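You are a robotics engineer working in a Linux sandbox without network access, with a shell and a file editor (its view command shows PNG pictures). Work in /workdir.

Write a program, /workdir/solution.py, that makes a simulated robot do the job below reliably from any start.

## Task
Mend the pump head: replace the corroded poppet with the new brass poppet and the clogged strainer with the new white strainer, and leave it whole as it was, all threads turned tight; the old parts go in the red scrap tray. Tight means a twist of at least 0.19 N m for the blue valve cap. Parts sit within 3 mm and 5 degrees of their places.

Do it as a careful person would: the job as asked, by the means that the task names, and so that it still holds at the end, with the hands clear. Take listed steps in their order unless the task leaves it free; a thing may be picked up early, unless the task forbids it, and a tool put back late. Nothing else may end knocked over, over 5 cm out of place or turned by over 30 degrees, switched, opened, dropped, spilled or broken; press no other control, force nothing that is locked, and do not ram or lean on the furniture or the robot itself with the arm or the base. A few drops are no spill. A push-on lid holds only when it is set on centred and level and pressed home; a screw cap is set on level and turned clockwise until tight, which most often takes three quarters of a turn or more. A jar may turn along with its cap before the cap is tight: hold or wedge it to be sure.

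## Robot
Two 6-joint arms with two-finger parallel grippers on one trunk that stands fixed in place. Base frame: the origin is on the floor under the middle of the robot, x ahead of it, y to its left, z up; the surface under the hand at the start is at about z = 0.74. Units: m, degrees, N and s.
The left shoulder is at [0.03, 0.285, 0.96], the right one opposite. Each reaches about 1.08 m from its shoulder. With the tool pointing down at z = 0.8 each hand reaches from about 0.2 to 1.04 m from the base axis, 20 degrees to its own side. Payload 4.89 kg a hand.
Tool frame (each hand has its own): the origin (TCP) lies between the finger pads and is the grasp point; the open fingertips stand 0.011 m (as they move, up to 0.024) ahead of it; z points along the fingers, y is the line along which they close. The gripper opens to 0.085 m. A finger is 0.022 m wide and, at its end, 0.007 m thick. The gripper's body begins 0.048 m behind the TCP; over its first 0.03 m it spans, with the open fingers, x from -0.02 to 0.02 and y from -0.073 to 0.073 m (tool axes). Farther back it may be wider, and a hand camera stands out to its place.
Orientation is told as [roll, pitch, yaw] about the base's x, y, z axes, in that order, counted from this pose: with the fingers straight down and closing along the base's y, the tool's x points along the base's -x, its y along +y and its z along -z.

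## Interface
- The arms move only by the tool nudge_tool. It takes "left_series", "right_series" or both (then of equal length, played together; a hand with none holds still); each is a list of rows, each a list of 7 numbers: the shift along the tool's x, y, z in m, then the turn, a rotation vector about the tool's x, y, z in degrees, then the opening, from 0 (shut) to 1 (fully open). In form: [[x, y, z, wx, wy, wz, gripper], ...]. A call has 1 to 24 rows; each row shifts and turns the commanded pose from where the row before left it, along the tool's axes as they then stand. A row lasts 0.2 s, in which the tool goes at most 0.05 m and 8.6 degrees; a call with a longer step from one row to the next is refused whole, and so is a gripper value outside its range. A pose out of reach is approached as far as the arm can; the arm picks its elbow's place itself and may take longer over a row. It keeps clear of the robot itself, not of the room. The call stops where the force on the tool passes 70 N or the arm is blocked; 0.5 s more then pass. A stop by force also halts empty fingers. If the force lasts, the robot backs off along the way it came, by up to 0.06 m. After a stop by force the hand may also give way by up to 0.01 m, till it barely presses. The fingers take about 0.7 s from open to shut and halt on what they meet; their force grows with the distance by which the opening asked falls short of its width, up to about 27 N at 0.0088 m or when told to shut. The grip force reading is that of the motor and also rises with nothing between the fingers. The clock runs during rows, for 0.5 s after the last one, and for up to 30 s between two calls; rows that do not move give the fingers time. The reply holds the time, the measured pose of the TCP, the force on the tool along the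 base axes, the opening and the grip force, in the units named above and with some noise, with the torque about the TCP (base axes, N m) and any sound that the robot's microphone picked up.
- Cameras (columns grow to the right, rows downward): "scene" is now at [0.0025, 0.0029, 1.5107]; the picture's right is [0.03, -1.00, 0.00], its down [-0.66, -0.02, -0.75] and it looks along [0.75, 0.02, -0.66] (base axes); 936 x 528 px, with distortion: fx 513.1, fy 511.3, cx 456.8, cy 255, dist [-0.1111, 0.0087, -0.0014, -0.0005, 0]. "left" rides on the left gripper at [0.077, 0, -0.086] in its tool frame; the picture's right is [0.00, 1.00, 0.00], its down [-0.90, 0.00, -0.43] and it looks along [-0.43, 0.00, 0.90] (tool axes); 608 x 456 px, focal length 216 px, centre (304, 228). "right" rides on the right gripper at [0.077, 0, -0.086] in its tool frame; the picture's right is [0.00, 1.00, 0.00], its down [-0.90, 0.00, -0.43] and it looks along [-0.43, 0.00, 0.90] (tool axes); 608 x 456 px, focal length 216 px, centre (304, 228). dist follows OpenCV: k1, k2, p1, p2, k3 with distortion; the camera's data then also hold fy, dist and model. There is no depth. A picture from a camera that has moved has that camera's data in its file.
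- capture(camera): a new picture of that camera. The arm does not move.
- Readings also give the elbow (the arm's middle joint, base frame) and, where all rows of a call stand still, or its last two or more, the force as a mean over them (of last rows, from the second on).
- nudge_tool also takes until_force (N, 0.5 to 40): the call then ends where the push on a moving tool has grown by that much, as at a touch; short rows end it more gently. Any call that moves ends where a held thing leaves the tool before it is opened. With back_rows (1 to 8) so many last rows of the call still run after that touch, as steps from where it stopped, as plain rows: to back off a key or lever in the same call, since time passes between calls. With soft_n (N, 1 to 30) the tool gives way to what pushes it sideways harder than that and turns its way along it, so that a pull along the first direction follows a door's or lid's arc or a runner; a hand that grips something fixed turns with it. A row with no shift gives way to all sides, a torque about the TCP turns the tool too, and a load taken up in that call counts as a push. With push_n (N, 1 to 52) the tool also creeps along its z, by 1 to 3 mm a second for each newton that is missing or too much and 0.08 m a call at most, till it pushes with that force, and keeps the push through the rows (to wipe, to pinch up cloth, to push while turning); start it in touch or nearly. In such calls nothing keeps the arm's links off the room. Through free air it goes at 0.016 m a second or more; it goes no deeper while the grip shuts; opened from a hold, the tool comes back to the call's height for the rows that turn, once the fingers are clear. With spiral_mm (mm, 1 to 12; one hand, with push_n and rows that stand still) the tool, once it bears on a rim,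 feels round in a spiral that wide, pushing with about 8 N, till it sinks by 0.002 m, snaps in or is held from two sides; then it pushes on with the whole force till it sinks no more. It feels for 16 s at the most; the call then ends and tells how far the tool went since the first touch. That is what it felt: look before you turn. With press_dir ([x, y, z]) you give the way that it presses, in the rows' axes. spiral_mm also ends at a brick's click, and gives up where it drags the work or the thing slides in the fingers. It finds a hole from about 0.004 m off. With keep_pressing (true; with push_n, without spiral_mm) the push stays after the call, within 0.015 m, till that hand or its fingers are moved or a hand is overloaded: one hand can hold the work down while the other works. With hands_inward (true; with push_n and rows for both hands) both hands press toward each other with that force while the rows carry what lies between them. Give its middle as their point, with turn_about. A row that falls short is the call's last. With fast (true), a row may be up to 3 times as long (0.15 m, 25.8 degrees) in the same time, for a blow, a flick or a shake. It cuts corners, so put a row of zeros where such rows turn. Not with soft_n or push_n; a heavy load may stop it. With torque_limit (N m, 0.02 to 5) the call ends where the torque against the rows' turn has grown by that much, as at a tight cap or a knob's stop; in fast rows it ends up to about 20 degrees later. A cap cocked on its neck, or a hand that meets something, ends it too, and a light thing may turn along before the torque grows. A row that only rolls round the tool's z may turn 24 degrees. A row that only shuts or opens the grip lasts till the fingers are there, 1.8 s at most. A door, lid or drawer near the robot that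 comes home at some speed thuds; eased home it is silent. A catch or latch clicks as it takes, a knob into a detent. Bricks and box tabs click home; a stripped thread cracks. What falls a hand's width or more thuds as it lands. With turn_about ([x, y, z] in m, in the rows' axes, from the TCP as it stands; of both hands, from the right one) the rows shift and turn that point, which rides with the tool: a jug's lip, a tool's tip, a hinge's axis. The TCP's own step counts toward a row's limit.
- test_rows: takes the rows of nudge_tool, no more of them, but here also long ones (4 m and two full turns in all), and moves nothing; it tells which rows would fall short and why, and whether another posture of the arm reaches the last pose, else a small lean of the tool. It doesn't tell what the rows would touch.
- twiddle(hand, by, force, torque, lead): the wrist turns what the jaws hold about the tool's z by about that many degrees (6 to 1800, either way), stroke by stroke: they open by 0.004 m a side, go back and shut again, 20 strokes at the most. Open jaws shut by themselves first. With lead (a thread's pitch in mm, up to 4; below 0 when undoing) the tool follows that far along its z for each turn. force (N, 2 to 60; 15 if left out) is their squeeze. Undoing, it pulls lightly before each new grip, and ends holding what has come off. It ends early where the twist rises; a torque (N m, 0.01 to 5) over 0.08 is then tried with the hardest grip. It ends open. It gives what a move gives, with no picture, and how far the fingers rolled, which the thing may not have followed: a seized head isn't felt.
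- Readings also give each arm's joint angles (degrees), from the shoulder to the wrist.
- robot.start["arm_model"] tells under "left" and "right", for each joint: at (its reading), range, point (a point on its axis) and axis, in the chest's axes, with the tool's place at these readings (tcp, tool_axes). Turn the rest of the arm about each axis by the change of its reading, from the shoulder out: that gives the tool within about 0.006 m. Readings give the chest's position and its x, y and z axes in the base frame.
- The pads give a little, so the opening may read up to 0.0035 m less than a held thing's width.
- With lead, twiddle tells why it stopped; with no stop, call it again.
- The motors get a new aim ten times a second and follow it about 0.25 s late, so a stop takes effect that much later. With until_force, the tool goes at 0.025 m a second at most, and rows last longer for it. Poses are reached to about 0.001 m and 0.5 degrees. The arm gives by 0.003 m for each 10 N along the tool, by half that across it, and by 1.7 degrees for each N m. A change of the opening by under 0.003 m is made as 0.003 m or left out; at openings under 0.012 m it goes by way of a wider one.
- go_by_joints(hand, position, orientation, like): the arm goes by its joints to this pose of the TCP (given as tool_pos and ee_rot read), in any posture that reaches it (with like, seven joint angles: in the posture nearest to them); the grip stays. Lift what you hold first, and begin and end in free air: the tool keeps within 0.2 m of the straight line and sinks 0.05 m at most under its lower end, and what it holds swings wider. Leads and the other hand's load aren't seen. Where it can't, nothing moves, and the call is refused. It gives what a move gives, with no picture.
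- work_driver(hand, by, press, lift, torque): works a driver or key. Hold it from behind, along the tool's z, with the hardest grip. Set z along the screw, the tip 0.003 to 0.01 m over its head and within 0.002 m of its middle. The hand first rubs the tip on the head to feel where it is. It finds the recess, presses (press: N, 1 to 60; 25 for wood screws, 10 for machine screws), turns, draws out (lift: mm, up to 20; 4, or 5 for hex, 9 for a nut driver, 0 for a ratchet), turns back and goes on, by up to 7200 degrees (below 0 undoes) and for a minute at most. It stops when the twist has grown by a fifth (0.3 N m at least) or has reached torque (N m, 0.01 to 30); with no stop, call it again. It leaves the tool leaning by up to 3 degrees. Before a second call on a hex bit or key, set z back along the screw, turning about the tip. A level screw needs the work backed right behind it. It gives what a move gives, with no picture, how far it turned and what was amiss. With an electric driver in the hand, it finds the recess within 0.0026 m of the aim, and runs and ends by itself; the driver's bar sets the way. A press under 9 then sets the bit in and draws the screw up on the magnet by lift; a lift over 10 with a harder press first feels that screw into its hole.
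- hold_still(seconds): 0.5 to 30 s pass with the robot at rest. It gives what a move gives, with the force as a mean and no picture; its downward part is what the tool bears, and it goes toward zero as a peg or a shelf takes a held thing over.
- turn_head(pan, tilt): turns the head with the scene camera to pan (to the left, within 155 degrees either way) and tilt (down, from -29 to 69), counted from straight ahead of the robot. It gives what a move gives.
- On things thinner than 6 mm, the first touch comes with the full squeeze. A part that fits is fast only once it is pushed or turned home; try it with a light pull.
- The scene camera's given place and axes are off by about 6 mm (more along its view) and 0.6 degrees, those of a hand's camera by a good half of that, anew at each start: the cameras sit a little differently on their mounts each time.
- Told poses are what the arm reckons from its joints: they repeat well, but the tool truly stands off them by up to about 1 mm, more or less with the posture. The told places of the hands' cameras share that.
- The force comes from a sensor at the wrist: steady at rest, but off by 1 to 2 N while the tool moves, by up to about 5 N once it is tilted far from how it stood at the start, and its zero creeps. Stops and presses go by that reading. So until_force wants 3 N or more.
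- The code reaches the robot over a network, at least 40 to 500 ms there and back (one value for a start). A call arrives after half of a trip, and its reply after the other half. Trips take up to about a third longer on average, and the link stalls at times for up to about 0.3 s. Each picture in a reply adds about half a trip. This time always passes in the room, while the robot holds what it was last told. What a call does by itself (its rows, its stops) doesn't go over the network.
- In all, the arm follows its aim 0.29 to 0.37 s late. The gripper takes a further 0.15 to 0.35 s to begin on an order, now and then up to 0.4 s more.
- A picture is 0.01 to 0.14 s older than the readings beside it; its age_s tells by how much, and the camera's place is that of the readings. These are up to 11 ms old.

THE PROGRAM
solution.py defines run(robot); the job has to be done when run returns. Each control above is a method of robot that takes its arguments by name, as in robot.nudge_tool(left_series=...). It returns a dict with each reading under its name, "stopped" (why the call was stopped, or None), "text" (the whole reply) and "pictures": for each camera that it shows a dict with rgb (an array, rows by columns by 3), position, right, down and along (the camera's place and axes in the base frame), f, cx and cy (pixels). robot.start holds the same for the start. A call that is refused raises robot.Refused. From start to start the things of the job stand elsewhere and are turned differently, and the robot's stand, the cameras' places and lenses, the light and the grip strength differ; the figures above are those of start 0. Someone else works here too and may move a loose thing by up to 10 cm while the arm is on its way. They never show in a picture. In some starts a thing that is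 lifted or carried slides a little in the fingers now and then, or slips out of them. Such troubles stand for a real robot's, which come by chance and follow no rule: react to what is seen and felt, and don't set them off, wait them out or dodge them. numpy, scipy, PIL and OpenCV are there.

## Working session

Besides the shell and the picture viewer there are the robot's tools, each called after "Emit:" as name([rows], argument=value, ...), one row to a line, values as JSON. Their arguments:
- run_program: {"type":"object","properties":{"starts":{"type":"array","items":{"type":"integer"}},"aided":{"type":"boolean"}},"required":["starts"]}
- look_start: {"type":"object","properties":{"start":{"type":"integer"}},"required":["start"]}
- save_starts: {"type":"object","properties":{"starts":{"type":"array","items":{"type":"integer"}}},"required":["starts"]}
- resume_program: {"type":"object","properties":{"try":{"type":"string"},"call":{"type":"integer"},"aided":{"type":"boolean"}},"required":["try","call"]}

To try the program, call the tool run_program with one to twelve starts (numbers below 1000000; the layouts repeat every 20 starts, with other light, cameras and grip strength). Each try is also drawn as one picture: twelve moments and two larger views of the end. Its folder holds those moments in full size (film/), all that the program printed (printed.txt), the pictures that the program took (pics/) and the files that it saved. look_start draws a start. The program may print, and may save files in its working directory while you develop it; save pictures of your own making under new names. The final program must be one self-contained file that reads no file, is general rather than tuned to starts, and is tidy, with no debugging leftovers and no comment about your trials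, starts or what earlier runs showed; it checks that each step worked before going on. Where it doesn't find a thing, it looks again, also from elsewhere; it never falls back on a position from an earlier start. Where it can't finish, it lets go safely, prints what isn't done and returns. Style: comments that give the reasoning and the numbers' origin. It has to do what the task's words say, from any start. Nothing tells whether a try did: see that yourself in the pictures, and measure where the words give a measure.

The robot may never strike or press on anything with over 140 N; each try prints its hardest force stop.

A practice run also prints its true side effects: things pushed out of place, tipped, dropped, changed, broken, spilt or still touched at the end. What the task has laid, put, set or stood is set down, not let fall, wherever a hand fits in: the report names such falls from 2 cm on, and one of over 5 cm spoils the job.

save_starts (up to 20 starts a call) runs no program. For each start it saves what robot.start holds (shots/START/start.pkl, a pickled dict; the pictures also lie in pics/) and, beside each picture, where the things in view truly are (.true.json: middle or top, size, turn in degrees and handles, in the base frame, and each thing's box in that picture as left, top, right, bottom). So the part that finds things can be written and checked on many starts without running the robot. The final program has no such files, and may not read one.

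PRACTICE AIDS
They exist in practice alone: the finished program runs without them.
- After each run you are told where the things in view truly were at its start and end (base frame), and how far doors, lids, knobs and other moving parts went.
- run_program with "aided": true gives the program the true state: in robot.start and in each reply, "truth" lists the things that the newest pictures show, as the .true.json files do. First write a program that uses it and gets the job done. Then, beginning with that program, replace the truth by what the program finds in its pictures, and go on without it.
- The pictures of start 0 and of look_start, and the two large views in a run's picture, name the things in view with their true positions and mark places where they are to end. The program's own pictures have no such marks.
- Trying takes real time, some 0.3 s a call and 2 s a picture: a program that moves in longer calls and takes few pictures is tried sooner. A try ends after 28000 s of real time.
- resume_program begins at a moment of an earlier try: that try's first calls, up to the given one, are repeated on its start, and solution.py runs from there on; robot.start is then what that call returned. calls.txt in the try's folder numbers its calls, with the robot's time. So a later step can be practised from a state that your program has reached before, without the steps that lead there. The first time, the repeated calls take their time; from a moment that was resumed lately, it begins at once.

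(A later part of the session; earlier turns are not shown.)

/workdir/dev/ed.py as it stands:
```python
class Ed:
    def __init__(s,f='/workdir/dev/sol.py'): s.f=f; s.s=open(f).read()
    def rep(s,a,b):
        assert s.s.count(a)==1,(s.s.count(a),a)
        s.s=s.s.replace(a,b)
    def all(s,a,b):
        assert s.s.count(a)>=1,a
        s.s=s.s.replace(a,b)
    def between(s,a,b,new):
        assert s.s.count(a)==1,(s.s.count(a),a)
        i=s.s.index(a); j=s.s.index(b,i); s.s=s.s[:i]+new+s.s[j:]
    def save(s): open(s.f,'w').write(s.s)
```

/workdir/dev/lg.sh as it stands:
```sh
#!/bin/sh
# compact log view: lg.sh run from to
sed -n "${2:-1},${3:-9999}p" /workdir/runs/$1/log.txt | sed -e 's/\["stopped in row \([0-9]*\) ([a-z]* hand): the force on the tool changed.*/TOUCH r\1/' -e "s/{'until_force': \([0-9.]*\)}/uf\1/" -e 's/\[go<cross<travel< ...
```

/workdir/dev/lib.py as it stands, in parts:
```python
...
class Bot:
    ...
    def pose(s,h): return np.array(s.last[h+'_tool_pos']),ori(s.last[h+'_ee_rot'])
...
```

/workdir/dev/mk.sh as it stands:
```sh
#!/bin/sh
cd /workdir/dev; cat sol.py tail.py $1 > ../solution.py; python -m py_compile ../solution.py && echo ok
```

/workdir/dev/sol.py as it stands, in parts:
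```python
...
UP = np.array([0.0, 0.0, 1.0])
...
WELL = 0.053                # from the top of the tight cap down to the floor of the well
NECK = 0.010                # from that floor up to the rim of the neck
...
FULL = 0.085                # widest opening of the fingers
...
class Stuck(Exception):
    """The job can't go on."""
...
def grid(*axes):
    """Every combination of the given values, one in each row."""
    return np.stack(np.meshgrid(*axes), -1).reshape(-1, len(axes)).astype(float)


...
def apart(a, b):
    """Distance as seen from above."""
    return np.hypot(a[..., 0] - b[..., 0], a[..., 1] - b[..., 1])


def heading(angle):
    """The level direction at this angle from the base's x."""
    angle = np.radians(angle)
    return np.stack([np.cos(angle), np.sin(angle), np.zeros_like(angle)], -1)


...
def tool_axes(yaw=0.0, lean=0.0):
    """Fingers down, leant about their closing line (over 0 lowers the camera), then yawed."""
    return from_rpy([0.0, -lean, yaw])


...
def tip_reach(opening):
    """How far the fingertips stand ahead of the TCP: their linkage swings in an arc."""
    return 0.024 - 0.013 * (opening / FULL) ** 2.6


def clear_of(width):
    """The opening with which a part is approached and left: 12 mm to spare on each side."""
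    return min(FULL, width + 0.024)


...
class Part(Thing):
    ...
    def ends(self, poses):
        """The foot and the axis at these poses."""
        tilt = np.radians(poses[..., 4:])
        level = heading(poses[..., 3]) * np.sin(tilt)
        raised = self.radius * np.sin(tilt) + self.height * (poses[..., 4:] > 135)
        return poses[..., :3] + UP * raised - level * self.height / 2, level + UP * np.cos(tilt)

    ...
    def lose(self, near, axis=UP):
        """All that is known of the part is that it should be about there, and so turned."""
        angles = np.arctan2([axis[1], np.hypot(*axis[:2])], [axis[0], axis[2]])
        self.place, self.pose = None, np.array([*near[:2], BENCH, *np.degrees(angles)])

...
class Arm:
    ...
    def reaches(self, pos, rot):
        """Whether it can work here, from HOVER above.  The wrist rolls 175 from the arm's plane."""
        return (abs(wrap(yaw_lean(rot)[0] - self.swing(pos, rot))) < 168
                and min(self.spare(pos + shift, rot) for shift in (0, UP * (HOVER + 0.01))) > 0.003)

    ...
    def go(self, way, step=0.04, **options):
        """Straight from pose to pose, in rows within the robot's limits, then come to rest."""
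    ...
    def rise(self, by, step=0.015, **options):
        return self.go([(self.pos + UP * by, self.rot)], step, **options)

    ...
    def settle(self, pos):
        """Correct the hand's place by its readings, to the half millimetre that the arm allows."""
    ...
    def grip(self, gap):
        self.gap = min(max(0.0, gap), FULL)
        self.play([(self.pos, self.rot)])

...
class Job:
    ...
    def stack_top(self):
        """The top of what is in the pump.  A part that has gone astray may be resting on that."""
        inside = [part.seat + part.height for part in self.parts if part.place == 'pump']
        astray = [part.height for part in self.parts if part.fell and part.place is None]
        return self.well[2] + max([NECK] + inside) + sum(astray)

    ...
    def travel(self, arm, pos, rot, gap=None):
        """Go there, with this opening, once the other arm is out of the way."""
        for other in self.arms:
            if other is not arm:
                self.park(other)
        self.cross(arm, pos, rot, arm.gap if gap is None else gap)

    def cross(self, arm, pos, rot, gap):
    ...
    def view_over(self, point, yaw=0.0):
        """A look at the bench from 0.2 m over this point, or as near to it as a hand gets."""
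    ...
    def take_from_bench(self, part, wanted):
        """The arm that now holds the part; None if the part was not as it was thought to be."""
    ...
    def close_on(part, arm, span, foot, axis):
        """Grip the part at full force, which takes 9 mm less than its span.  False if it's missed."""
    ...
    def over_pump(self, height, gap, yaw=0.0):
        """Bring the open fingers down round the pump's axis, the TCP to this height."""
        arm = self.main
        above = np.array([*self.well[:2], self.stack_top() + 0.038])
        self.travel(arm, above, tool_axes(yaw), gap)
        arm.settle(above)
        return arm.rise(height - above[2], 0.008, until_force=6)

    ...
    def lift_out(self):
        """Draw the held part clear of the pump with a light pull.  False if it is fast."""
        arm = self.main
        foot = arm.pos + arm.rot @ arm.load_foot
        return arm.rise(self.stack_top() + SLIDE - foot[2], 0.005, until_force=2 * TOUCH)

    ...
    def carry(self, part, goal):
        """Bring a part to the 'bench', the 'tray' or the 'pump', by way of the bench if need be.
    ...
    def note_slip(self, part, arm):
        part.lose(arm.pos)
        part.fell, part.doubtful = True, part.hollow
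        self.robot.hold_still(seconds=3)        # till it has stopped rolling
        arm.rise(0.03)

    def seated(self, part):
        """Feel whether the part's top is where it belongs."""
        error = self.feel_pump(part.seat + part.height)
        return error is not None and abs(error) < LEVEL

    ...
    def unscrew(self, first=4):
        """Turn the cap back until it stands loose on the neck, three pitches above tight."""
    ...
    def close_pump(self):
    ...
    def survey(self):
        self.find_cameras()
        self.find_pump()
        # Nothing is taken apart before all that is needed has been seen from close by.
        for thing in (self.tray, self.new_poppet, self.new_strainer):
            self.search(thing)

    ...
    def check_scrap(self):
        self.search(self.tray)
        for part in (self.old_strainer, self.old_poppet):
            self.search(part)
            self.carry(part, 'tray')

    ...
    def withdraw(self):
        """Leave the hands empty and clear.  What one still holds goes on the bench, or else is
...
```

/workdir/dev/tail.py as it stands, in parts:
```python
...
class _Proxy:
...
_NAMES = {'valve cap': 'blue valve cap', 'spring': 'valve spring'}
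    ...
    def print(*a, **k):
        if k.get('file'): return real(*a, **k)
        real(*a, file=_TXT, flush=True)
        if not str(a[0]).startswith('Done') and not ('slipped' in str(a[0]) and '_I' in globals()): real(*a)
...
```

```bash
cd /workdir/dev; python - <<'E'
from ed import Ed
e=Ed()
e.rep("""        self.place = None       # 'pump', 'bench', 'tray' or 'hand'; None if unknown
""","""        self.place = None       # 'pump', 'neck' (askew on it), 'bench', 'tray', 'hand'; None if unknown
""")
e.rep("if part.fell and part.place is None]","if part.fell and part.place in (None, 'neck')]")
e.rep("""        if thing is self.tray or not self.seated(thing):    # it may have fallen into its seat
            raise Stuck(f'the {thing.name} is nowhere to be seen')
        thing.place = 'pump'
""","""        # A part may also have fallen back onto the pump, or right into its seat.
        if thing is not self.tray and thing.fell and self.lodged(thing):
            thing.place = 'neck'
        elif thing is not self.tray and self.seated(thing):
            thing.place = 'pump'
        else:
            raise Stuck(f'the {thing.name} is nowhere to be seen')

    def lodged(self, part):
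        \"\"\"Whether the part leans out of the pump's neck, its foot on the well's floor or up to the rim.

        That leaves its height open, so it is looked at from three sides.  Against the pump it
        shows about half as well as against the bench.
        \"\"\"
        angle, out, up, tilt = grid(np.arange(0, 360, 6), np.arange(0.004, 0.037, 0.003),
                                    [0, NECK / 2, NECK], np.arange(30, 91, 12)).T
        leaning = np.c_[self.well + heading(angle) * out[:, None] + UP * up[:, None], angle, tilt]
        poses = np.vstack([[*self.well + UP * part.seat, 0, 0], leaning])   # the first is its seat
        scores = np.mean([part.score(self.view_over(self.well, yaw), poses, 7) for yaw in (-120, 120, 0)], 0)
        part.pose = poses[scores.argmax()]
        return scores.argmax() > 0 and scores.max() > part.enough / 2
""")
e.between("    def over_pump(self","        if self.lift_out():\n            return arm",'''    def over_pump(self, pos, gap, yaw=0.0):
        """Bring the open fingers straight down to this place on the pump."""
        arm = self.main
        above = np.array([*pos[:2], self.stack_top() + 0.038])
        self.travel(arm, above, tool_axes(yaw), gap)
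        arm.settle(above)
        return arm.rise(pos[2] - above[2], 0.008, until_force=6)

    def take_from_pump(self, part):
        """The arm that now holds the part; None if the part is not there, or not yet free."""
        arm, foot, axis, yaw = self.main, self.well + UP * part.seat, UP, 0.0
        pos = foot + UP * part.hold
        if part.place == 'neck':
            # Across its outer end, the fingertips just off the rim.  With its top toward the
            # camera, if the wrist turns that far, it can be stood up from this grip.
            foot, axis = part.ends(part.pose)
            pos = foot + axis * 0.75 * part.height
            pos[2] = max(pos[2], self.well[2] + NECK + 0.001 + tip_reach(part.width))
            yaw = part.pose[3] + 180 * arm.reaches(pos, tool_axes(part.pose[3] + 180))
        if not (self.over_pump(pos, clear_of(part.width), yaw)
                and self.close_on(part, arm, part.width, foot, axis)):
            arm.rise(0.04)
            part.lose(self.well)
            part.fell = True
            return None
''')
e.all("self.over_pump(self.well[2] + WELL - 0.01,","self.over_pump(self.well + UP * (WELL - 0.01),")
e.rep("""                arm = self.take_from_pump(part) if part.place == 'pump' else self.take_from_bench(part, last)
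""","""                on_pump = part.place in ('pump', 'neck')
                arm = self.take_from_pump(part) if on_pump else self.take_from_bench(part, last)
""")
e.save()
E
cat > b6.py <<'E'
# experiment: parts are let go right above the pump until they lodge or fall off; the program then goes on
_I=1
def _truth_of(job,part):
    for yaw in (0,120):
        job.cross(job.main,job.well+[-0.07,0,0.13],tool_axes(yaw),FULL)
        r=job.robot._r.capture(camera=job.main.name)
        for t in r['truth']:
            if t['name']==_NAMES.get(part.name,part.name) and 'centre' in t: return np.array(t['centre'])-job.well,t['tilt']
    return None,None
_lodged=Job.lodged
def _log_lodged(self,part):
    sc=part.score; got=[]
    def score(v,p,c): got.append(sc(v,p,c)); return got[-1]
    part.score=score
    try: r=_lodged(self,part)
    finally: del part.score
    m=np.mean(got,0); f,a=part.ends(part.pose)
    print('LODGED',part.name,bool(r),'best %.2f seat %.2f'%(m.max(),m[0]),(f+a*part.height/2-self.well).round(3),part.pose[3:])
    return r
Job.lodged=_log_lodged
def _experiment(robot):
    job=Job(robot); job.survey(); job.unscrew(); arm=job.main
    rng=np.random.default_rng(int(robot.start['pictures']['scene']['rgb'].sum()))
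    def drops(part,goal,n,side):
        for _ in range(n):
            foot=job.well+UP*part.seat
            job.over_pump(foot+UP*part.hold,clear_of(part.width)); assert job.close_on(part,arm,part.width,foot,UP)
            h=rng.uniform(0.045,0.055); off=heading(rng.uniform(0,360))*side*rng.uniform(0.6,1.2)
            arm.rise(h,0.005); arm.go([(arm.pos+off,arm.rot)])
            arm.load=None; arm.grip(part.width+0.012); job.note_slip(part,arm); arm.grip(FULL)
            at,tilt=_truth_of(job,part)
            if at is None or apart(at,np.zeros(3))>0.003 or abs(at[2]-part.seat-part.height/2)>0.002:
                print('FELL',part.name,at if at is None else at.round(3),tilt)
                break
            part.place='pump'; part.doubtful=False
        job.carry(part,goal)
    try:
        job.carry(job.cap,'bench')
        drops(job.old_strainer,'tray',3,0.005); job.carry(job.spring,'bench'); drops(job.old_poppet,'tray',3,0.002)
        job.carry(job.new_poppet,'pump'); drops(job.new_poppet,'pump',3,0.002); job.carry(job.spring,'pump')
        job.carry(job.new_strainer,'pump'); drops(job.new_strainer,'pump',3,0.005); job.close_pump(); job.check_scrap()
        print('ALL DONE')
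    except (Stuck,Slipped) as s: print('STUCK',s)
    job.withdraw()
E
./mk.sh b6.py
```

```text
ok
```

Emit:
run_program(starts=[7,8,10,11,14,15], aided=true)

```text
start 7: the program ran to its end; ended at 458 s after 162 calls; force stops 0; side effects: none; picture: runs/028_start7/film.png
truly, at the start (base frame, m): brass poppet middle [0.665, -0.004, 0.76], turned 114.0 degrees; white strainer middle [0.73, 0.133, 0.763], turned 137.0 degrees; blue valve cap middle [0.84, 0.0, 0.881], turned -90.0 degrees; red scrap tray top [0.87, -0.27, 0.744], turned -90.0 degrees; red scrap tray middle [0.87, -0.27, 0.757], turned -90.0 degrees
truly, at the end (base frame, m): brass poppet middle [0.665, -0.004, 0.76], turned 114.0 degrees; valve spring middle [0.839, 0.0, 0.878], turned -88.0 degrees; white strainer middle [0.73, 0.133, 0.763], turned 137.0 degrees; blue valve cap middle [0.71, -0.081, 0.764], turned -11.0 degrees; corroded poppet middle [0.84, 0.0, 0.872], turned -90.0 degrees; clogged strainer middle [1.065, -0.029, 0.76], turned -166.0 degrees; red scrap tray top [0.87, -0.27, 0.744], turned -90.0 degrees
FELL clogged strainer [ 0.225 -0.029 -0.093] 90
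LODGED clogged strainer False best 0.13 seat -0.00 [-0.003  0.006  0.02 ] [120.  90.]
STUCK the clogged strainer is nowhere to be seen
calls 161 cpu 50

start 8: the program ran to its end; ended at 1399 s after 551 calls; force stops 0; side effects: none; picture: runs/028_start8/film.png
truly, at the start (base frame, m): brass poppet middle [0.884, 0.236, 0.76], turned 8.0 degrees; white strainer middle [0.799, 0.2, 0.763], turned 32.0 degrees; blue valve cap middle [0.84, 0.0, 0.881], turned -90.0 degrees; red scrap tray top [0.87, -0.27, 0.744], turned -90.0 degrees; red scrap tray middle [0.87, -0.27, 0.757], turned -90.0 degrees
truly, at the end (base frame, m): white strainer middle [0.84, 0.0, 0.875], turned -33.0 degrees; blue valve cap middle [0.84, 0.0, 0.881], turned -35.0 degrees; corroded poppet middle [0.861, -0.209, 0.753], turned 3.0 degrees; clogged strainer middle [0.867, -0.285, 0.767], turned -75.0 degrees; red scrap tray top [0.87, -0.27, 0.744], turned -90.0 degrees
FELL corroded poppet [0.015 0.001 0.016] 77
LODGED corroded poppet True best 0.33 seat 0.11 [0.019 0.002 0.019] [ 6. 66.]
LODGED corroded poppet True best 0.43 seat 0.17 [0.013 0.    0.021] [ 0. 54.]
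FELL brass poppet [ 0.005 -0.016  0.017] 76
LODGED brass poppet True best 0.31 seat 0.20 [ 0.003 -0.016  0.011] [282.  90.]
ALL DONE
calls 543 cpu 277

start 10: the program ran to its end; ended at 1284 s after 438 calls; force stops 0; side effects: none; picture: runs/028_start10/film.png
truly, at the start (base frame, m): brass poppet middle [0.871, 0.24, 0.76], turned -47.0 degrees; white strainer middle [0.71, -0.084, 0.763], turned -89.0 degrees; blue valve cap middle [0.84, 0.0, 0.881], turned -90.0 degrees; red scrap tray top [0.87, -0.27, 0.744], turned -90.0 degrees
truly, at the end (base frame, m): brass poppet middle [0.67, -0.017, 0.749], turned -130.0 degrees; valve spring middle [0.731, 0.161, 0.756], turned -93.0 degrees; white strainer middle [0.71, -0.084, 0.763], turned -89.0 degrees; blue valve cap middle [0.688, 0.042, 0.764], turned -10.0 degrees; corroded poppet middle [0.869, -0.3, 0.753], turned -169.0 degrees; clogged strainer middle [0.868, -0.241, 0.767], turned -104.0 degrees; red scrap tray top [0.87, -0.27, 0.744], turned -90.0 degrees
FELL corroded poppet None None
FELL brass poppet [-0.17  -0.018 -0.103] 101
STUCK the brass poppet could not be brought to the pump
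calls 432 cpu 223

start 11: the program ran to its end; ended at 865 s after 303 calls; force stops 0; side effects: rw poppet on the floor; picture: runs/028_start11/film.png
truly, at the start (base frame, m): brass poppet middle [0.81, 0.152, 0.76], turned -95.0 degrees; white strainer middle [0.742, 0.226, 0.763], turned 176.0 degrees; blue valve cap middle [0.84, 0.0, 0.881], turned -90.0 degrees; red scrap tray top [0.87, -0.27, 0.744], turned -90.0 degrees
truly, at the end (base frame, m): brass poppet middle [0.6, 0.213, 0.009], turned 19.0 degrees; valve spring middle [0.711, -0.1, 0.756], turned -96.0 degrees; white strainer middle [0.742, 0.226, 0.763], turned 176.0 degrees; blue valve cap middle [0.689, 0.0, 0.764], turned -13.0 degrees; corroded poppet middle [0.866, -0.237, 0.753], turned 164.0 degrees; clogged strainer middle [0.868, -0.3, 0.767], turned -82.0 degrees; red scrap tray top [0.87, -0.27, 0.744], turned -90.0 degrees
FELL corroded poppet [-0.    -0.005  0.014] 101
LODGED corroded poppet True best 0.29 seat 0.14 [ 0.002 -0.01   0.023] [282.  30.]
FELL brass poppet [-0.24   0.214 -0.843] 101
LODGED brass poppet False best 0.19 seat 0.09 [0.003 0.006 0.023] [60. 30.]
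STUCK the brass poppet is nowhere to be seen
calls 298 cpu 180

start 14: the program ran to its end; ended at 1425 s after 505 calls; force stops 0; side effects: rw poppet old was dropped, not set down; picture: runs/028_start14/film.png
truly, at the start (base frame, m): brass poppet middle [0.747, -0.032, 0.76], turned -51.0 degrees; white strainer middle [0.923, 0.131, 0.763], turned 147.0 degrees; blue valve cap middle [0.84, 0.0, 0.881], turned -90.0 degrees; red scrap tray top [0.87, -0.27, 0.744], turned -90.0 degrees
truly, at the end (base frame, m): brass poppet middle [0.747, -0.032, 0.76], turned -51.0 degrees; valve spring middle [0.73, 0.16, 0.756], turned -88.0 degrees; white strainer middle [0.923, 0.131, 0.763], turned 147.0 degrees; blue valve cap middle [0.69, 0.061, 0.764], turned -11.0 degrees; corroded poppet middle [0.722, 0.026, 0.749], turned -107.0 degrees; clogged strainer middle [0.869, -0.241, 0.767], turned -99.0 degrees; red scrap tray top [0.87, -0.27, 0.744], turned -90.0 degrees
FELL corroded poppet [-0.116  0.025 -0.103] 101
STUCK the corroded poppet could not be brought to the tray
calls 501 cpu 263

start 15: the program ran to its end; ended at 988 s after 434 calls; force stops 0; side effects: none; picture: runs/028_start15/film.png
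truly, at the start (base frame, m): brass poppet middle [0.827, 0.28, 0.76], turned -13.0 degrees; white strainer middle [0.694, 0.208, 0.763], turned -100.0 degrees; blue valve cap middle [0.84, 0.0, 0.881], turned -90.0 degrees; red scrap tray top [0.87, -0.27, 0.744], turned -90.0 degrees
truly, at the end (base frame, m): brass poppet middle [0.84, 0.0, 0.872], turned -66.0 degrees; valve spring middle [0.84, -0.001, 0.878], turned -117.0 degrees; white strainer middle [0.841, 0.0, 0.875], turned -115.0 degrees; blue valve cap middle [0.84, 0.0, 0.881], turned -33.0 degrees; corroded poppet middle [0.87, -0.3, 0.753], turned -169.0 degrees; clogged strainer middle [0.869, -0.24, 0.767], turned -78.0 degrees; red scrap tray top [0.87, -0.27, 0.744], turned -90.0 degrees
FELL corroded poppet [ 0.157  0.058 -0.103] 101
FELL brass poppet [-0.114  0.226 -0.103] 101
ALL DONE
calls 426 cpu 114
```

```bash
cd /workdir/dev; n=$(grep -n "FELL brass" ../runs/028_start10/log.txt | head -1 | cut -d: -f1); W=190 ./lg.sh 028_start10 $n $((n+48))
```

```text
FELL brass poppet [-0.17  -0.018 -0.103] 101
233 542.7 r x23 [0.4979, -0.4191, 0.9996] [0.0, -0.2, -0.3] F[0.7, 0.9, 0.0] Tz 0.03 op 0.0851  [go<cross<park<travel<view_over] 
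234 548.3 l x24 [0.8326, 0.0041, 0.9414] [0.1, 0.2, 0.3] F[-0.4, 1.2, 0.2] Tz -0.01 op 0.0851  [T<view_over<search] 
235 0.0 SHOT#31 left [view_over<search<carry]
     find brass poppet 0.11 [ 0.7696 -0.0527  0.74    0.      0.    ] err [ 99.6 -35.7] tilt 101 cpu 0.3
     find brass poppet 0.15 [  0.7673   0.0132   0.74   183.7702 100.    ] err [97.3 30.2] tilt 101 cpu 1.9
236 554.3 l x13 [0.8326, 0.0043, 0.9416] [0.2, 0.2, 70.3] F[-0.7, 0.6, 0.4] Tz -0.01 op 0.0851  [T<view_over<views] 
237 0.0 SHOT#32 left [view_over<views<search]
     find brass poppet 0.24 [ 0.6857 -0.0127  0.74    0.      0.    ] err [15.7  4.3] tilt 101 cpu 0.6
     find brass poppet 0.42 [  0.6722  -0.016    0.74    21.2    100.    ] err [2.2 1. ] tilt 101 cpu 4.4
238 565.6 l x24 [0.4978, 0.4174, 1.0007] [0.1, 0.1, 0.3] F[-0.5, -0.1, -0.5] Tz -0.02 op 0.0851  [go<cross<park<travel<view_over] 
239 570.4 r x20 [0.6716, -0.016, 0.9406] [-0.1, -0.1, 34.6] F[0.0, 1.3, -0.3] Tz 0.02 op 0.0851  [T<view_over<search] 
240 0.0 SHOT#33 right [view_over<search<carry]
     find brass poppet 0.28 [ 0.6598 -0.0221  0.74    0.      0.    ] err [-10.2  -5.1] tilt 101 cpu 0.3
     find brass poppet 0.84 [  0.6711  -0.0168   0.74    21.9222 100.    ] err [1.1 0.2] tilt 101 cpu 0.7
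241 577.4 r x20 [0.4975, -0.4192, 0.9997] [0.0, -0.2, -0.1] F[0.1, 0.7, -0.1] Tz 0.01 op 0.0851  [go<cross<park<travel<take_from_bench] 
242 583.0 l x24 [0.672, -0.0177, 0.8274] [-0.1, 11.9, -157.7] F[0.0, 0.8, 0.9] Tz -0.05 op 0.0355  [T<take_from_bench<carry] 
243 584.0 l x1 [0.672, -0.0176, 0.8276] [0.0, 11.9, -157.6] F[0.1, 0.8, 0.7] Tz -0.05 op 0.0355  [T<take_from_bench<carry] 
244 0.0 SHOT#34 left [take_from_bench<carry<drops]
     find brass poppet 0.20 [ 0.6787 -0.0214  0.74    0.      0.    ] err [ 8.7 -4.4] tilt 101 cpu 0.3
     find brass poppet 0.35 [  0.6706  -0.0191   0.74    17.9667 100.    ] err [ 0.6 -2.1] tilt 101 cpu 2.0
245 592.4 l x24 [0.4975, 0.4177, 1.0012] [0.0, 0.1, 0.1] F[-0.8, 0.0, -0.7] Tz 0.01 op 0.0355  [go<cross<park<travel<view_over] 
246 593.3 l x1 [0.4975, 0.4176, 1.0011] [0.1, 0.1, 0.1] F[-0.6, 0.0, -0.6] Tz 0.01 op 0.0355  [go<cross<park<travel<view_over] 
247 598.1 r x20 [0.6702, -0.0163, 0.9405] [0.3, 0.0, 29.7] F[0.2, 0.4, -0.2] Tz 0.01 op 0.0851  [T<view_over<search] 
248 0.0 SHOT#35 right [view_over<search<carry]
     find brass poppet 0.31 [ 0.6595 -0.0219  0.74    0.      0.    ] err [-10.5  -4.9] tilt 101 cpu 0.4
     find brass poppet 0.81 [  0.6712  -0.0167   0.74    22.0467 100.    ] err [1.2 0.3] tilt 101 cpu 3.2
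249 607.8 r x20 [0.4974, -0.419, 0.9995] [0.0, -0.2, -0.3] F[0.5, 0.7, -0.2] Tz 0.02 op 0.0851  [go<cross<park<travel<take_from_bench] 
250 613.6 l x24 [0.6717, -0.0182, 0.8274] [-0.1, 11.9, -157.9] F[0.0, 1.6, 0.8] Tz -0.07 op 0.0355  [T<take_from_bench<carry] 
251 614.6 l x1 [0.6718, -0.018, 0.8275] [0.0, 11.9, -157.9] F[-0.3, 1.4, 0.8] Tz -0.08 op 0.0355  [T<take_from_bench<carry] 
252 0.0 SHOT#36 left [take_from_bench<carry<drops]
     find brass poppet 0.19 [ 0.6792 -0.0214  0.74    0.      0.    ] err [ 9.2 -4.4] tilt 101 cpu 0.3
     find brass poppet 0.35 [  0.6705  -0.0173   0.74    23.9888 100.    ] err [ 0.5 -0.3] tilt 101 cpu 2.1
253 623.0 l x24 [0.4981, 0.417, 1.0011] [-0.2, 0.3, 0.2] F[-0.1, 0.1, 0.0] Tz -0.01 op 0.0355  [go<cross<park<travel<view_over] 
254 623.9 l x1 [0.498, 0.4181, 1.0011] [-0.1, 0.4, 0.1] F[-0.5, -0.1, 0.2] Tz -0.01 op 0.0355  [go<cross<park<travel<view_over] 
255 628.8 r x20 [0.6706, -0.0164, 0.9406] [-0.1, 0.1, -30.2] F[0.4, 0.6, -0.5] Tz 0.01 op 0.0851  [T<view_over<search] 
256 0.0 SHOT#37 right [view_over<search<carry]
     find brass poppet 0.21 [ 0.6594 -0.0216  0.74    0.      0.    ] err [-10.6  -4.6] tilt 101 cpu 0.3
     find brass poppet 0.70 [  0.6705  -0.0171   0.74    21.92   100.    ] err [ 0.5 -0.1] tilt 101 cpu 3.3
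257 638.3 r x20 [0.4977, -0.4189, 0.9992] [0.0, -0.2, -0.1] F[0.6, 0.6, -0.4] Tz 0.01 op 0.0851  [go<cross<park<travel<take_from_bench] 
258 643.9 l x24 [0.671, -0.0187, 0.8275] [-0.2, 11.8, -157.8] F[-0.2, 1.7, 0.8] Tz -0.07 op 0.0355  [T<take_from_bench<carry] 
259 644.9 l x1 [0.6711, -0.0186, 0.8277] [-0.2, 11.8, -157.7] F[-0.3, 1.5, 0.6] Tz -0.07 op 0.0355  [T<take_from_bench<carry] 
260 0.0 SHOT#38 left [take_from_bench<carry<drops]
     find brass poppet 0.19 [ 0.6771 -0.0224  0.74    0.      0.    ] err [ 7.1 -5.4] tilt 101 cpu 0.3
     find brass poppet 0.34 [  0.6705  -0.0177   0.74    23.6186 100.    ] err [ 0.5 -0.7] tilt 101 cpu 2.1
261 653.3 l x24 [0.4979, 0.4181, 1.0014] [0.0, -0.1, 0.3] F[-0.4, 0.8, -0.3] Tz -0.01 op 0.0355  [go<cross<park<travel<view_over] 
262 654.2 l x1 [0.4978, 0.418, 1.0014] [0.1, 0.0, 0.2] F[-0.5, 0.9, -0.1] Tz -0.02 op 0.0355  [go<cross<park<travel<view_over] 
263 659.0 r x20 [0.6697, -0.0159, 0.9405] [0.0, -0.2, -0.1] F[0.2, 0.4, -0.6] Tz 0.01 op 0.0851  [T<view_over<search] 
264 0.0 SHOT#39 right [view_over<search<carry]
```

```bash
cd /workdir/dev; n=$(grep -n "FELL corroded" ../runs/028_start14/log.txt | head -1 | cut -d: -f1); W=190 ./lg.sh 028_start14 $n $((n+48))
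```

```text
FELL corroded poppet [-0.116  0.025 -0.103] 101
158 350.7 r x7 [0.8334, -0.0054, 0.9406] [-0.3, 0.0, 29.9] F[-0.9, -0.2, 1.2] Tz 0.0 op 0.0853  [T<view_over<search] 
159 0.0 SHOT#20 right [view_over<search<carry]
     find corroded poppet 0.31 [0.7339 0.0219 0.74   0.     0.    ] err [ 9.9 -3.1] tilt 101 cpu 0.3
     find corroded poppet 0.61 [  0.7236   0.025    0.74   163.4592 100.    ] err [-0.4  0. ] tilt 101 cpu 1.9
160 356.7 r x9 [0.7289, 0.0226, 0.8266] [-0.2, 11.8, -16.6] F[-0.1, -0.2, 1.1] Tz 0.02 op 0.036  [T<take_from_bench<carry] 
161 0.0 SHOT#21 right [take_from_bench<carry<drops]
     find corroded poppet 0.26 [0.727  0.0286 0.74   0.     0.    ] err [3.  3.6] tilt 101 cpu 0.3
     find corroded poppet 0.57 [  0.7236   0.0256   0.74   163.152  100.    ] err [-0.4  0.6] tilt 101 cpu 2.4
162 361.1 r x2 [0.7291, 0.0237, 0.8112] [-0.2, 11.8, -16.6] F[-0.3, -0.4, 1.0] Tz 0.01 op 0.036  [go<take_from_bench<carry<drops] 
163 362.2 r x2 [0.7282, 0.024, 0.8117] [-0.2, 11.8, -16.6] F[-0.3, -0.6, 1.0] Tz 0.0 op 0.036  [go<settle<take_from_bench<carry<drops] 
164 365.0 r x7 [0.7285, 0.0245, 0.7665] [-0.2, 11.8, -16.6] F[-0.4, -0.8, 0.8] Tz 0.02 op 0.036 uf6 [go<take_from_bench<carry<drops] 
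165 366.6 r x1 [0.7285, 0.0246, 0.7665] [-0.2, 11.9, -16.6] F[-0.3, -0.9, 0.9] Tz 0.0 op 0.0224  [grip<close_on<take_from_bench<carry<drops] 
166 368.0 r x1 [0.7285, 0.0246, 0.7665] [-0.2, 11.9, -16.6] F[-0.1, -0.7, 0.6] Tz 0.01 op 0.036  [grip<close_on<take_from_bench<carry<drops] 
167 369.8 r x5 [0.7287, 0.0246, 0.8267] [-0.2, 11.8, -16.6] F[-0.2, -0.5, -0.1] Tz 0.0 op 0.0364  [go<rise<take_from_bench<carry<drops] 
168 375.4 r x24 [0.4995, -0.4197, 0.9995] [-0.2, -0.2, -0.1] F[-0.6, -0.4, 0.4] Tz 0.0 op 0.036  [go<cross<park<travel<view_over] 
169 380.5 l x21 [0.7226, 0.0245, 0.9392] [-0.1, 0.0, -30.0] F[0.4, -0.6, -0.5] Tz -0.03 op 0.0853  [T<view_over<search] 
170 0.0 SHOT#22 left [view_over<search<carry]
     find corroded poppet 0.27 [0.7335 0.0273 0.74   0.     0.    ] err [9.5 1.3] tilt 101 cpu 0.3
     find corroded poppet 0.39 [  0.7274   0.0251   0.74   163.152  100.    ] err [ 3.4 -0.9] tilt 101 cpu 2.9
171 388.4 l x17 [0.7226, 0.0247, 0.9393] [-0.2, 0.1, 70.1] F[-0.3, -0.7, 0.0] Tz -0.01 op 0.0853  [T<view_over<views] 
172 0.0 SHOT#23 left [view_over<views<search]
     find corroded poppet 0.29 [0.7332 0.0211 0.74   0.     0.    ] err [ 9.2 -4.9] tilt 101 cpu 0.4
     find corroded poppet 0.53 [  0.7239   0.0259   0.74   163.7098 100.    ] err [-0.1 -0.1] tilt 101 cpu 4.1
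173 396.0 l x8 [0.7229, 0.0254, 0.9395] [-0.2, 0.0, 35.1] F[0.3, 0.3, 0.3] Tz 0.02 op 0.0853  [T<view_over<search] 
174 0.0 SHOT#24 left [view_over<search<carry]
     find corroded poppet 0.29 [0.7338 0.0219 0.74   0.     0.    ] err [ 9.8 -4.1] tilt 101 cpu 0.2
     find corroded poppet 0.51 [  0.7248   0.0269   0.74   162.8208 100.    ] err [0.8 0.9] tilt 101 cpu 0.6
175 402.9 l x21 [0.4991, 0.4189, 1.0003] [0.2, -0.2, -0.1] F[0.1, -0.6, -0.1] Tz 0.02 op 0.0853  [go<cross<park<travel<take_from_bench] 
176 408.6 r x24 [0.7255, 0.0264, 0.824] [-0.1, -0.5, -17.2] F[-0.9, -0.4, 0.6] Tz 0.0 op 0.0364  [T<take_from_bench<carry] 
177 0.0 SHOT#25 right [take_from_bench<carry<drops]
     find corroded poppet 0.23 [0.7254 0.0208 0.74   0.     0.    ] err [ 1.4 -5.2] tilt 101 cpu 0.3
     find corroded poppet 0.52 [  0.7233   0.0253   0.74   164.0333 100.    ] err [-0.7 -0.7] tilt 101 cpu 2.6
178 413.2 r x2 [0.7244, 0.0244, 0.8088] [-0.1, -0.5, -17.2] F[-0.6, -0.5, 0.6] Tz 0.01 op 0.036  [go<take_from_bench<carry<drops] 
179 414.4 r x2 [0.7234, 0.0255, 0.8098] [-0.1, -0.5, -17.2] F[-0.4, -0.8, 0.6] Tz 0.01 op 0.0364  [go<settle<take_from_bench<carry<drops] 
180 417.1 r x7 [0.7238, 0.0255, 0.7654] [-0.1, -0.5, -17.2] F[-0.6, -0.1, 0.3] Tz 0.01 op 0.036 uf6 [go<take_from_bench<carry<drops] 
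181 418.7 r x1 [0.7238, 0.0255, 0.7655] [-0.1, -0.5, -17.2] F[-0.5, 0.0, 0.4] Tz 0.01 op 0.0224  [grip<close_on<take_from_bench<carry<drops] 
182 420.1 r x1 [0.7238, 0.0255, 0.7655] [-0.1, -0.5, -17.2] F[-0.7, 0.0, 0.2] Tz 0.02 op 0.036  [grip<close_on<take_from_bench<carry<drops] 
183 422.1 r x6 [0.7239, 0.0255, 0.8252] [-0.1, -0.5, -17.2] F[0.0, -0.3, -0.1] Tz 0.0 op 0.0364  [go<rise<take_from_bench<carry<drops] 
184 427.8 r x24 [0.4992, -0.4192, 1.0009] [-0.1, -0.3, 0.0] F[-0.9, 0.5, 0.5] Tz 0.0 op 0.0364  [go<cross<park<travel<view_over] 
185 432.8 l x21 [0.7232, 0.0241, 0.9393] [0.1, -0.2, -0.1] F[-0.6, 0.3, 0.1] Tz -0.01 op 0.0853  [T<view_over<search] 
186 0.0 SHOT#26 left [view_over<search<carry]
     find corroded poppet 0.29 [0.7327 0.0259 0.74   0.     0.    ] err [ 8.7 -0.1] tilt 101 cpu 0.3
     find corroded poppet 0.42 [  0.7259   0.0262   0.74   163.08   100.    ] err [1.9 0.2] tilt 101 cpu 2.8
187 442.2 l x21 [0.4989, 0.4195, 1.0] [0.2, -0.2, -0.1] F[0.4, 0.2, 0.3] Tz -0.01 op 0.0853  [go<cross<park<travel<take_from_bench] 
188 447.9 r x24 [0.7252, 0.0267, 0.8244] [-0.1, -0.5, -16.9] F[-0.5, -0.9, 0.1] Tz 0.02 op 0.0364  [T<take_from_bench<carry] 
189 0.0 SHOT#27 right [take_from_bench<carry<drops]
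     find corroded poppet 0.22 [0.7259 0.0209 0.74   0.     0.    ] err [ 1.9 -5.1] tilt 101 cpu 0.3
     find corroded poppet 0.52 [  0.7239   0.0268   0.74   160.3763 100.    ] err [-0.1  0.8] tilt 101 cpu 2.4
```

```bash
cd /workdir/dev; cat inj.py; head -40 b4.py; for s in 8 11; do echo == $s; grep -n "LODGED\|FELL" ../runs/028_start$s/log.txt; done
```

```text
# ---- test harness: drop the load at random moments
BUDGET = dict(globals().get('_BUDGET', {}))
_send = Arm.send; _close = Job.close_on; _I = dict(rng=None, left=None, used={})
def _inj_close(self, part, arm, *a, **k):
    ok = _close(self, part, arm, *a, **k)
    if _I['rng'] is None:
        _I['rng'] = np.random.default_rng(int(self.robot.start['pictures']['scene']['rgb'].sum()) + globals().get('_SEED', 0))
    _I['left'] = None
    if ok and _I['used'].get(part.name, 0) < BUDGET.get(part.name, 0) and _I['rng'].random() < globals().get('_P', 0.8):
        _I['left'] = _I['rng'].uniform(0.02, 0.32)
    return ok
def _inj_send(self, rows, **options):
    if self.load and _I['left'] is not None and 'push_n' not in options:
        d = np.cumsum([np.linalg.norm(r[:3]) + 0.002 * np.linalg.norm(r[3:]) for r in rows])
        if d[-1] > _I['left'] and options.get('until_force', 9) > 4:
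            k = int(np.argmax(d > _I['left'])); _I['left'] = None
            _I['used'][self.load.name] = _I['used'].get(self.load.name, 0) + 1
            wide = min(1, (self.read('opening') + 0.014) / FULL)
            series = [[*map(float, row), self.gap / FULL if i < k - 1 else wide] for i, row in enumerate(rows[:k + 2])]
            _say('INJECT', self.load.name, 'row', k)
            self.robot.nudge_tool(**{f'{self.name}_series': series})
            self.robot.nudge_tool(**{f'{self.name}_series': [[0, 0, 0, 0, 0, 0, wide]] * 2})
            self.pos, self.rot = self.measured()
            self.reply = self.robot.nudge_tool(**{f'{self.name}_series': [[0, 0, 0, 0, 0, 0, self.gap / FULL]]})
            self.pos, self.rot = self.measured()
            raise Slipped
        _I['left'] -= d[-1]
    return _send(self, rows, **options)
Job.close_on = _inj_close; Arm.send = _inj_send
_slip = Job.note_slip
def _inj_slip(self, part, *a, **k):
    arm = next(arm for arm in self.arms if arm.load); at = arm.pos - self.well
    _slip(self, part, *a, **k)
    _ST['watch'] = (part.name, at)
Job.note_slip = _inj_slip
# experiment: every part is laid down, and must then be taken askew
_grid=grid; _E=dict(on=False,k=0)
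def grid(*axes):
    if _E['on'] and len(axes)==3 and list(axes[1])==[0,20,-20]:
        part=_E['on']; ends=_E['k']%2
        axes=([y for y in axes[0] if (abs(np.cos(np.radians(y-part.pose[3])))<0.5)==ends],[20,-20],axes[2])
    return _grid(*axes)
def _experiment(robot):
    job=Job(robot); job.survey()
    _E['k']=int(job.well[1]>0)
    def take(part):
        for _ in range(6):
            if part.place is None: job.search(part)
            arm=job.take_from_bench(part,job.main)
            if arm: return arm
        raise Stuck('no take')
    def upset(part):
        part.fell=True
        rot=tool_axes(0,20); arm=job.arms[0] if part.pose[1]<0.15 else job.arms[1]
        bg=job.best_grasp; job.best_grasp=lambda *a:(arm,rot,0)
        try: arm=take(part)
        finally: del job.best_grasp
        job.righting=lambda axis:(-70,0)
        try: job.set_down(arm,lambda: job.bench_landing(arm,job.main,job.well))
        finally: del job.righting
        job.search(part)
        _say('UPSET DONE',part.name,part.pose[3:])
        _E['on']=part
        try: arm=take(part)
        finally: _E['on']=False
        job.set_down(arm,lambda: job.bench_landing(arm,job.main,job.well))
    def tryit(f,*a):
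        try: f(*a)
        except Slipped: job.note_slip(next(a for a in job.arms if a.load).load)
        except Stuck as s:
            print('STUCK',s)
            for arm in job.arms:
                if arm.load: arm.feel_down(BENCH+0.02); job.release(arm)
    job.open_pump()
    tryit(job.carry,job.old_strainer,'tray'); tryit(job.carry,job.spring,'bench'); tryit(job.carry,job.old_poppet,'tray')
== 8
171:FELL corroded poppet [0.015 0.001 0.016] 77
244:LODGED corroded poppet True best 0.33 seat 0.11 [0.019 0.002 0.019] [ 6. 66.]
327:LODGED corroded poppet True best 0.43 seat 0.17 [0.013 0.    0.021] [ 0. 54.]
396:FELL brass poppet [ 0.005 -0.016  0.017] 76
458:LODGED brass poppet True best 0.31 seat 0.20 [ 0.003 -0.016  0.011] [282.  90.]
== 11
165:FELL corroded poppet [-0.    -0.005  0.014] 101
255:LODGED corroded poppet True best 0.29 seat 0.14 [ 0.002 -0.01   0.023] [282.  30.]
322:FELL brass poppet [-0.24   0.214 -0.843] 101
387:LODGED brass poppet False best 0.19 seat 0.09 [0.003 0.006 0.023] [60. 30.]
```

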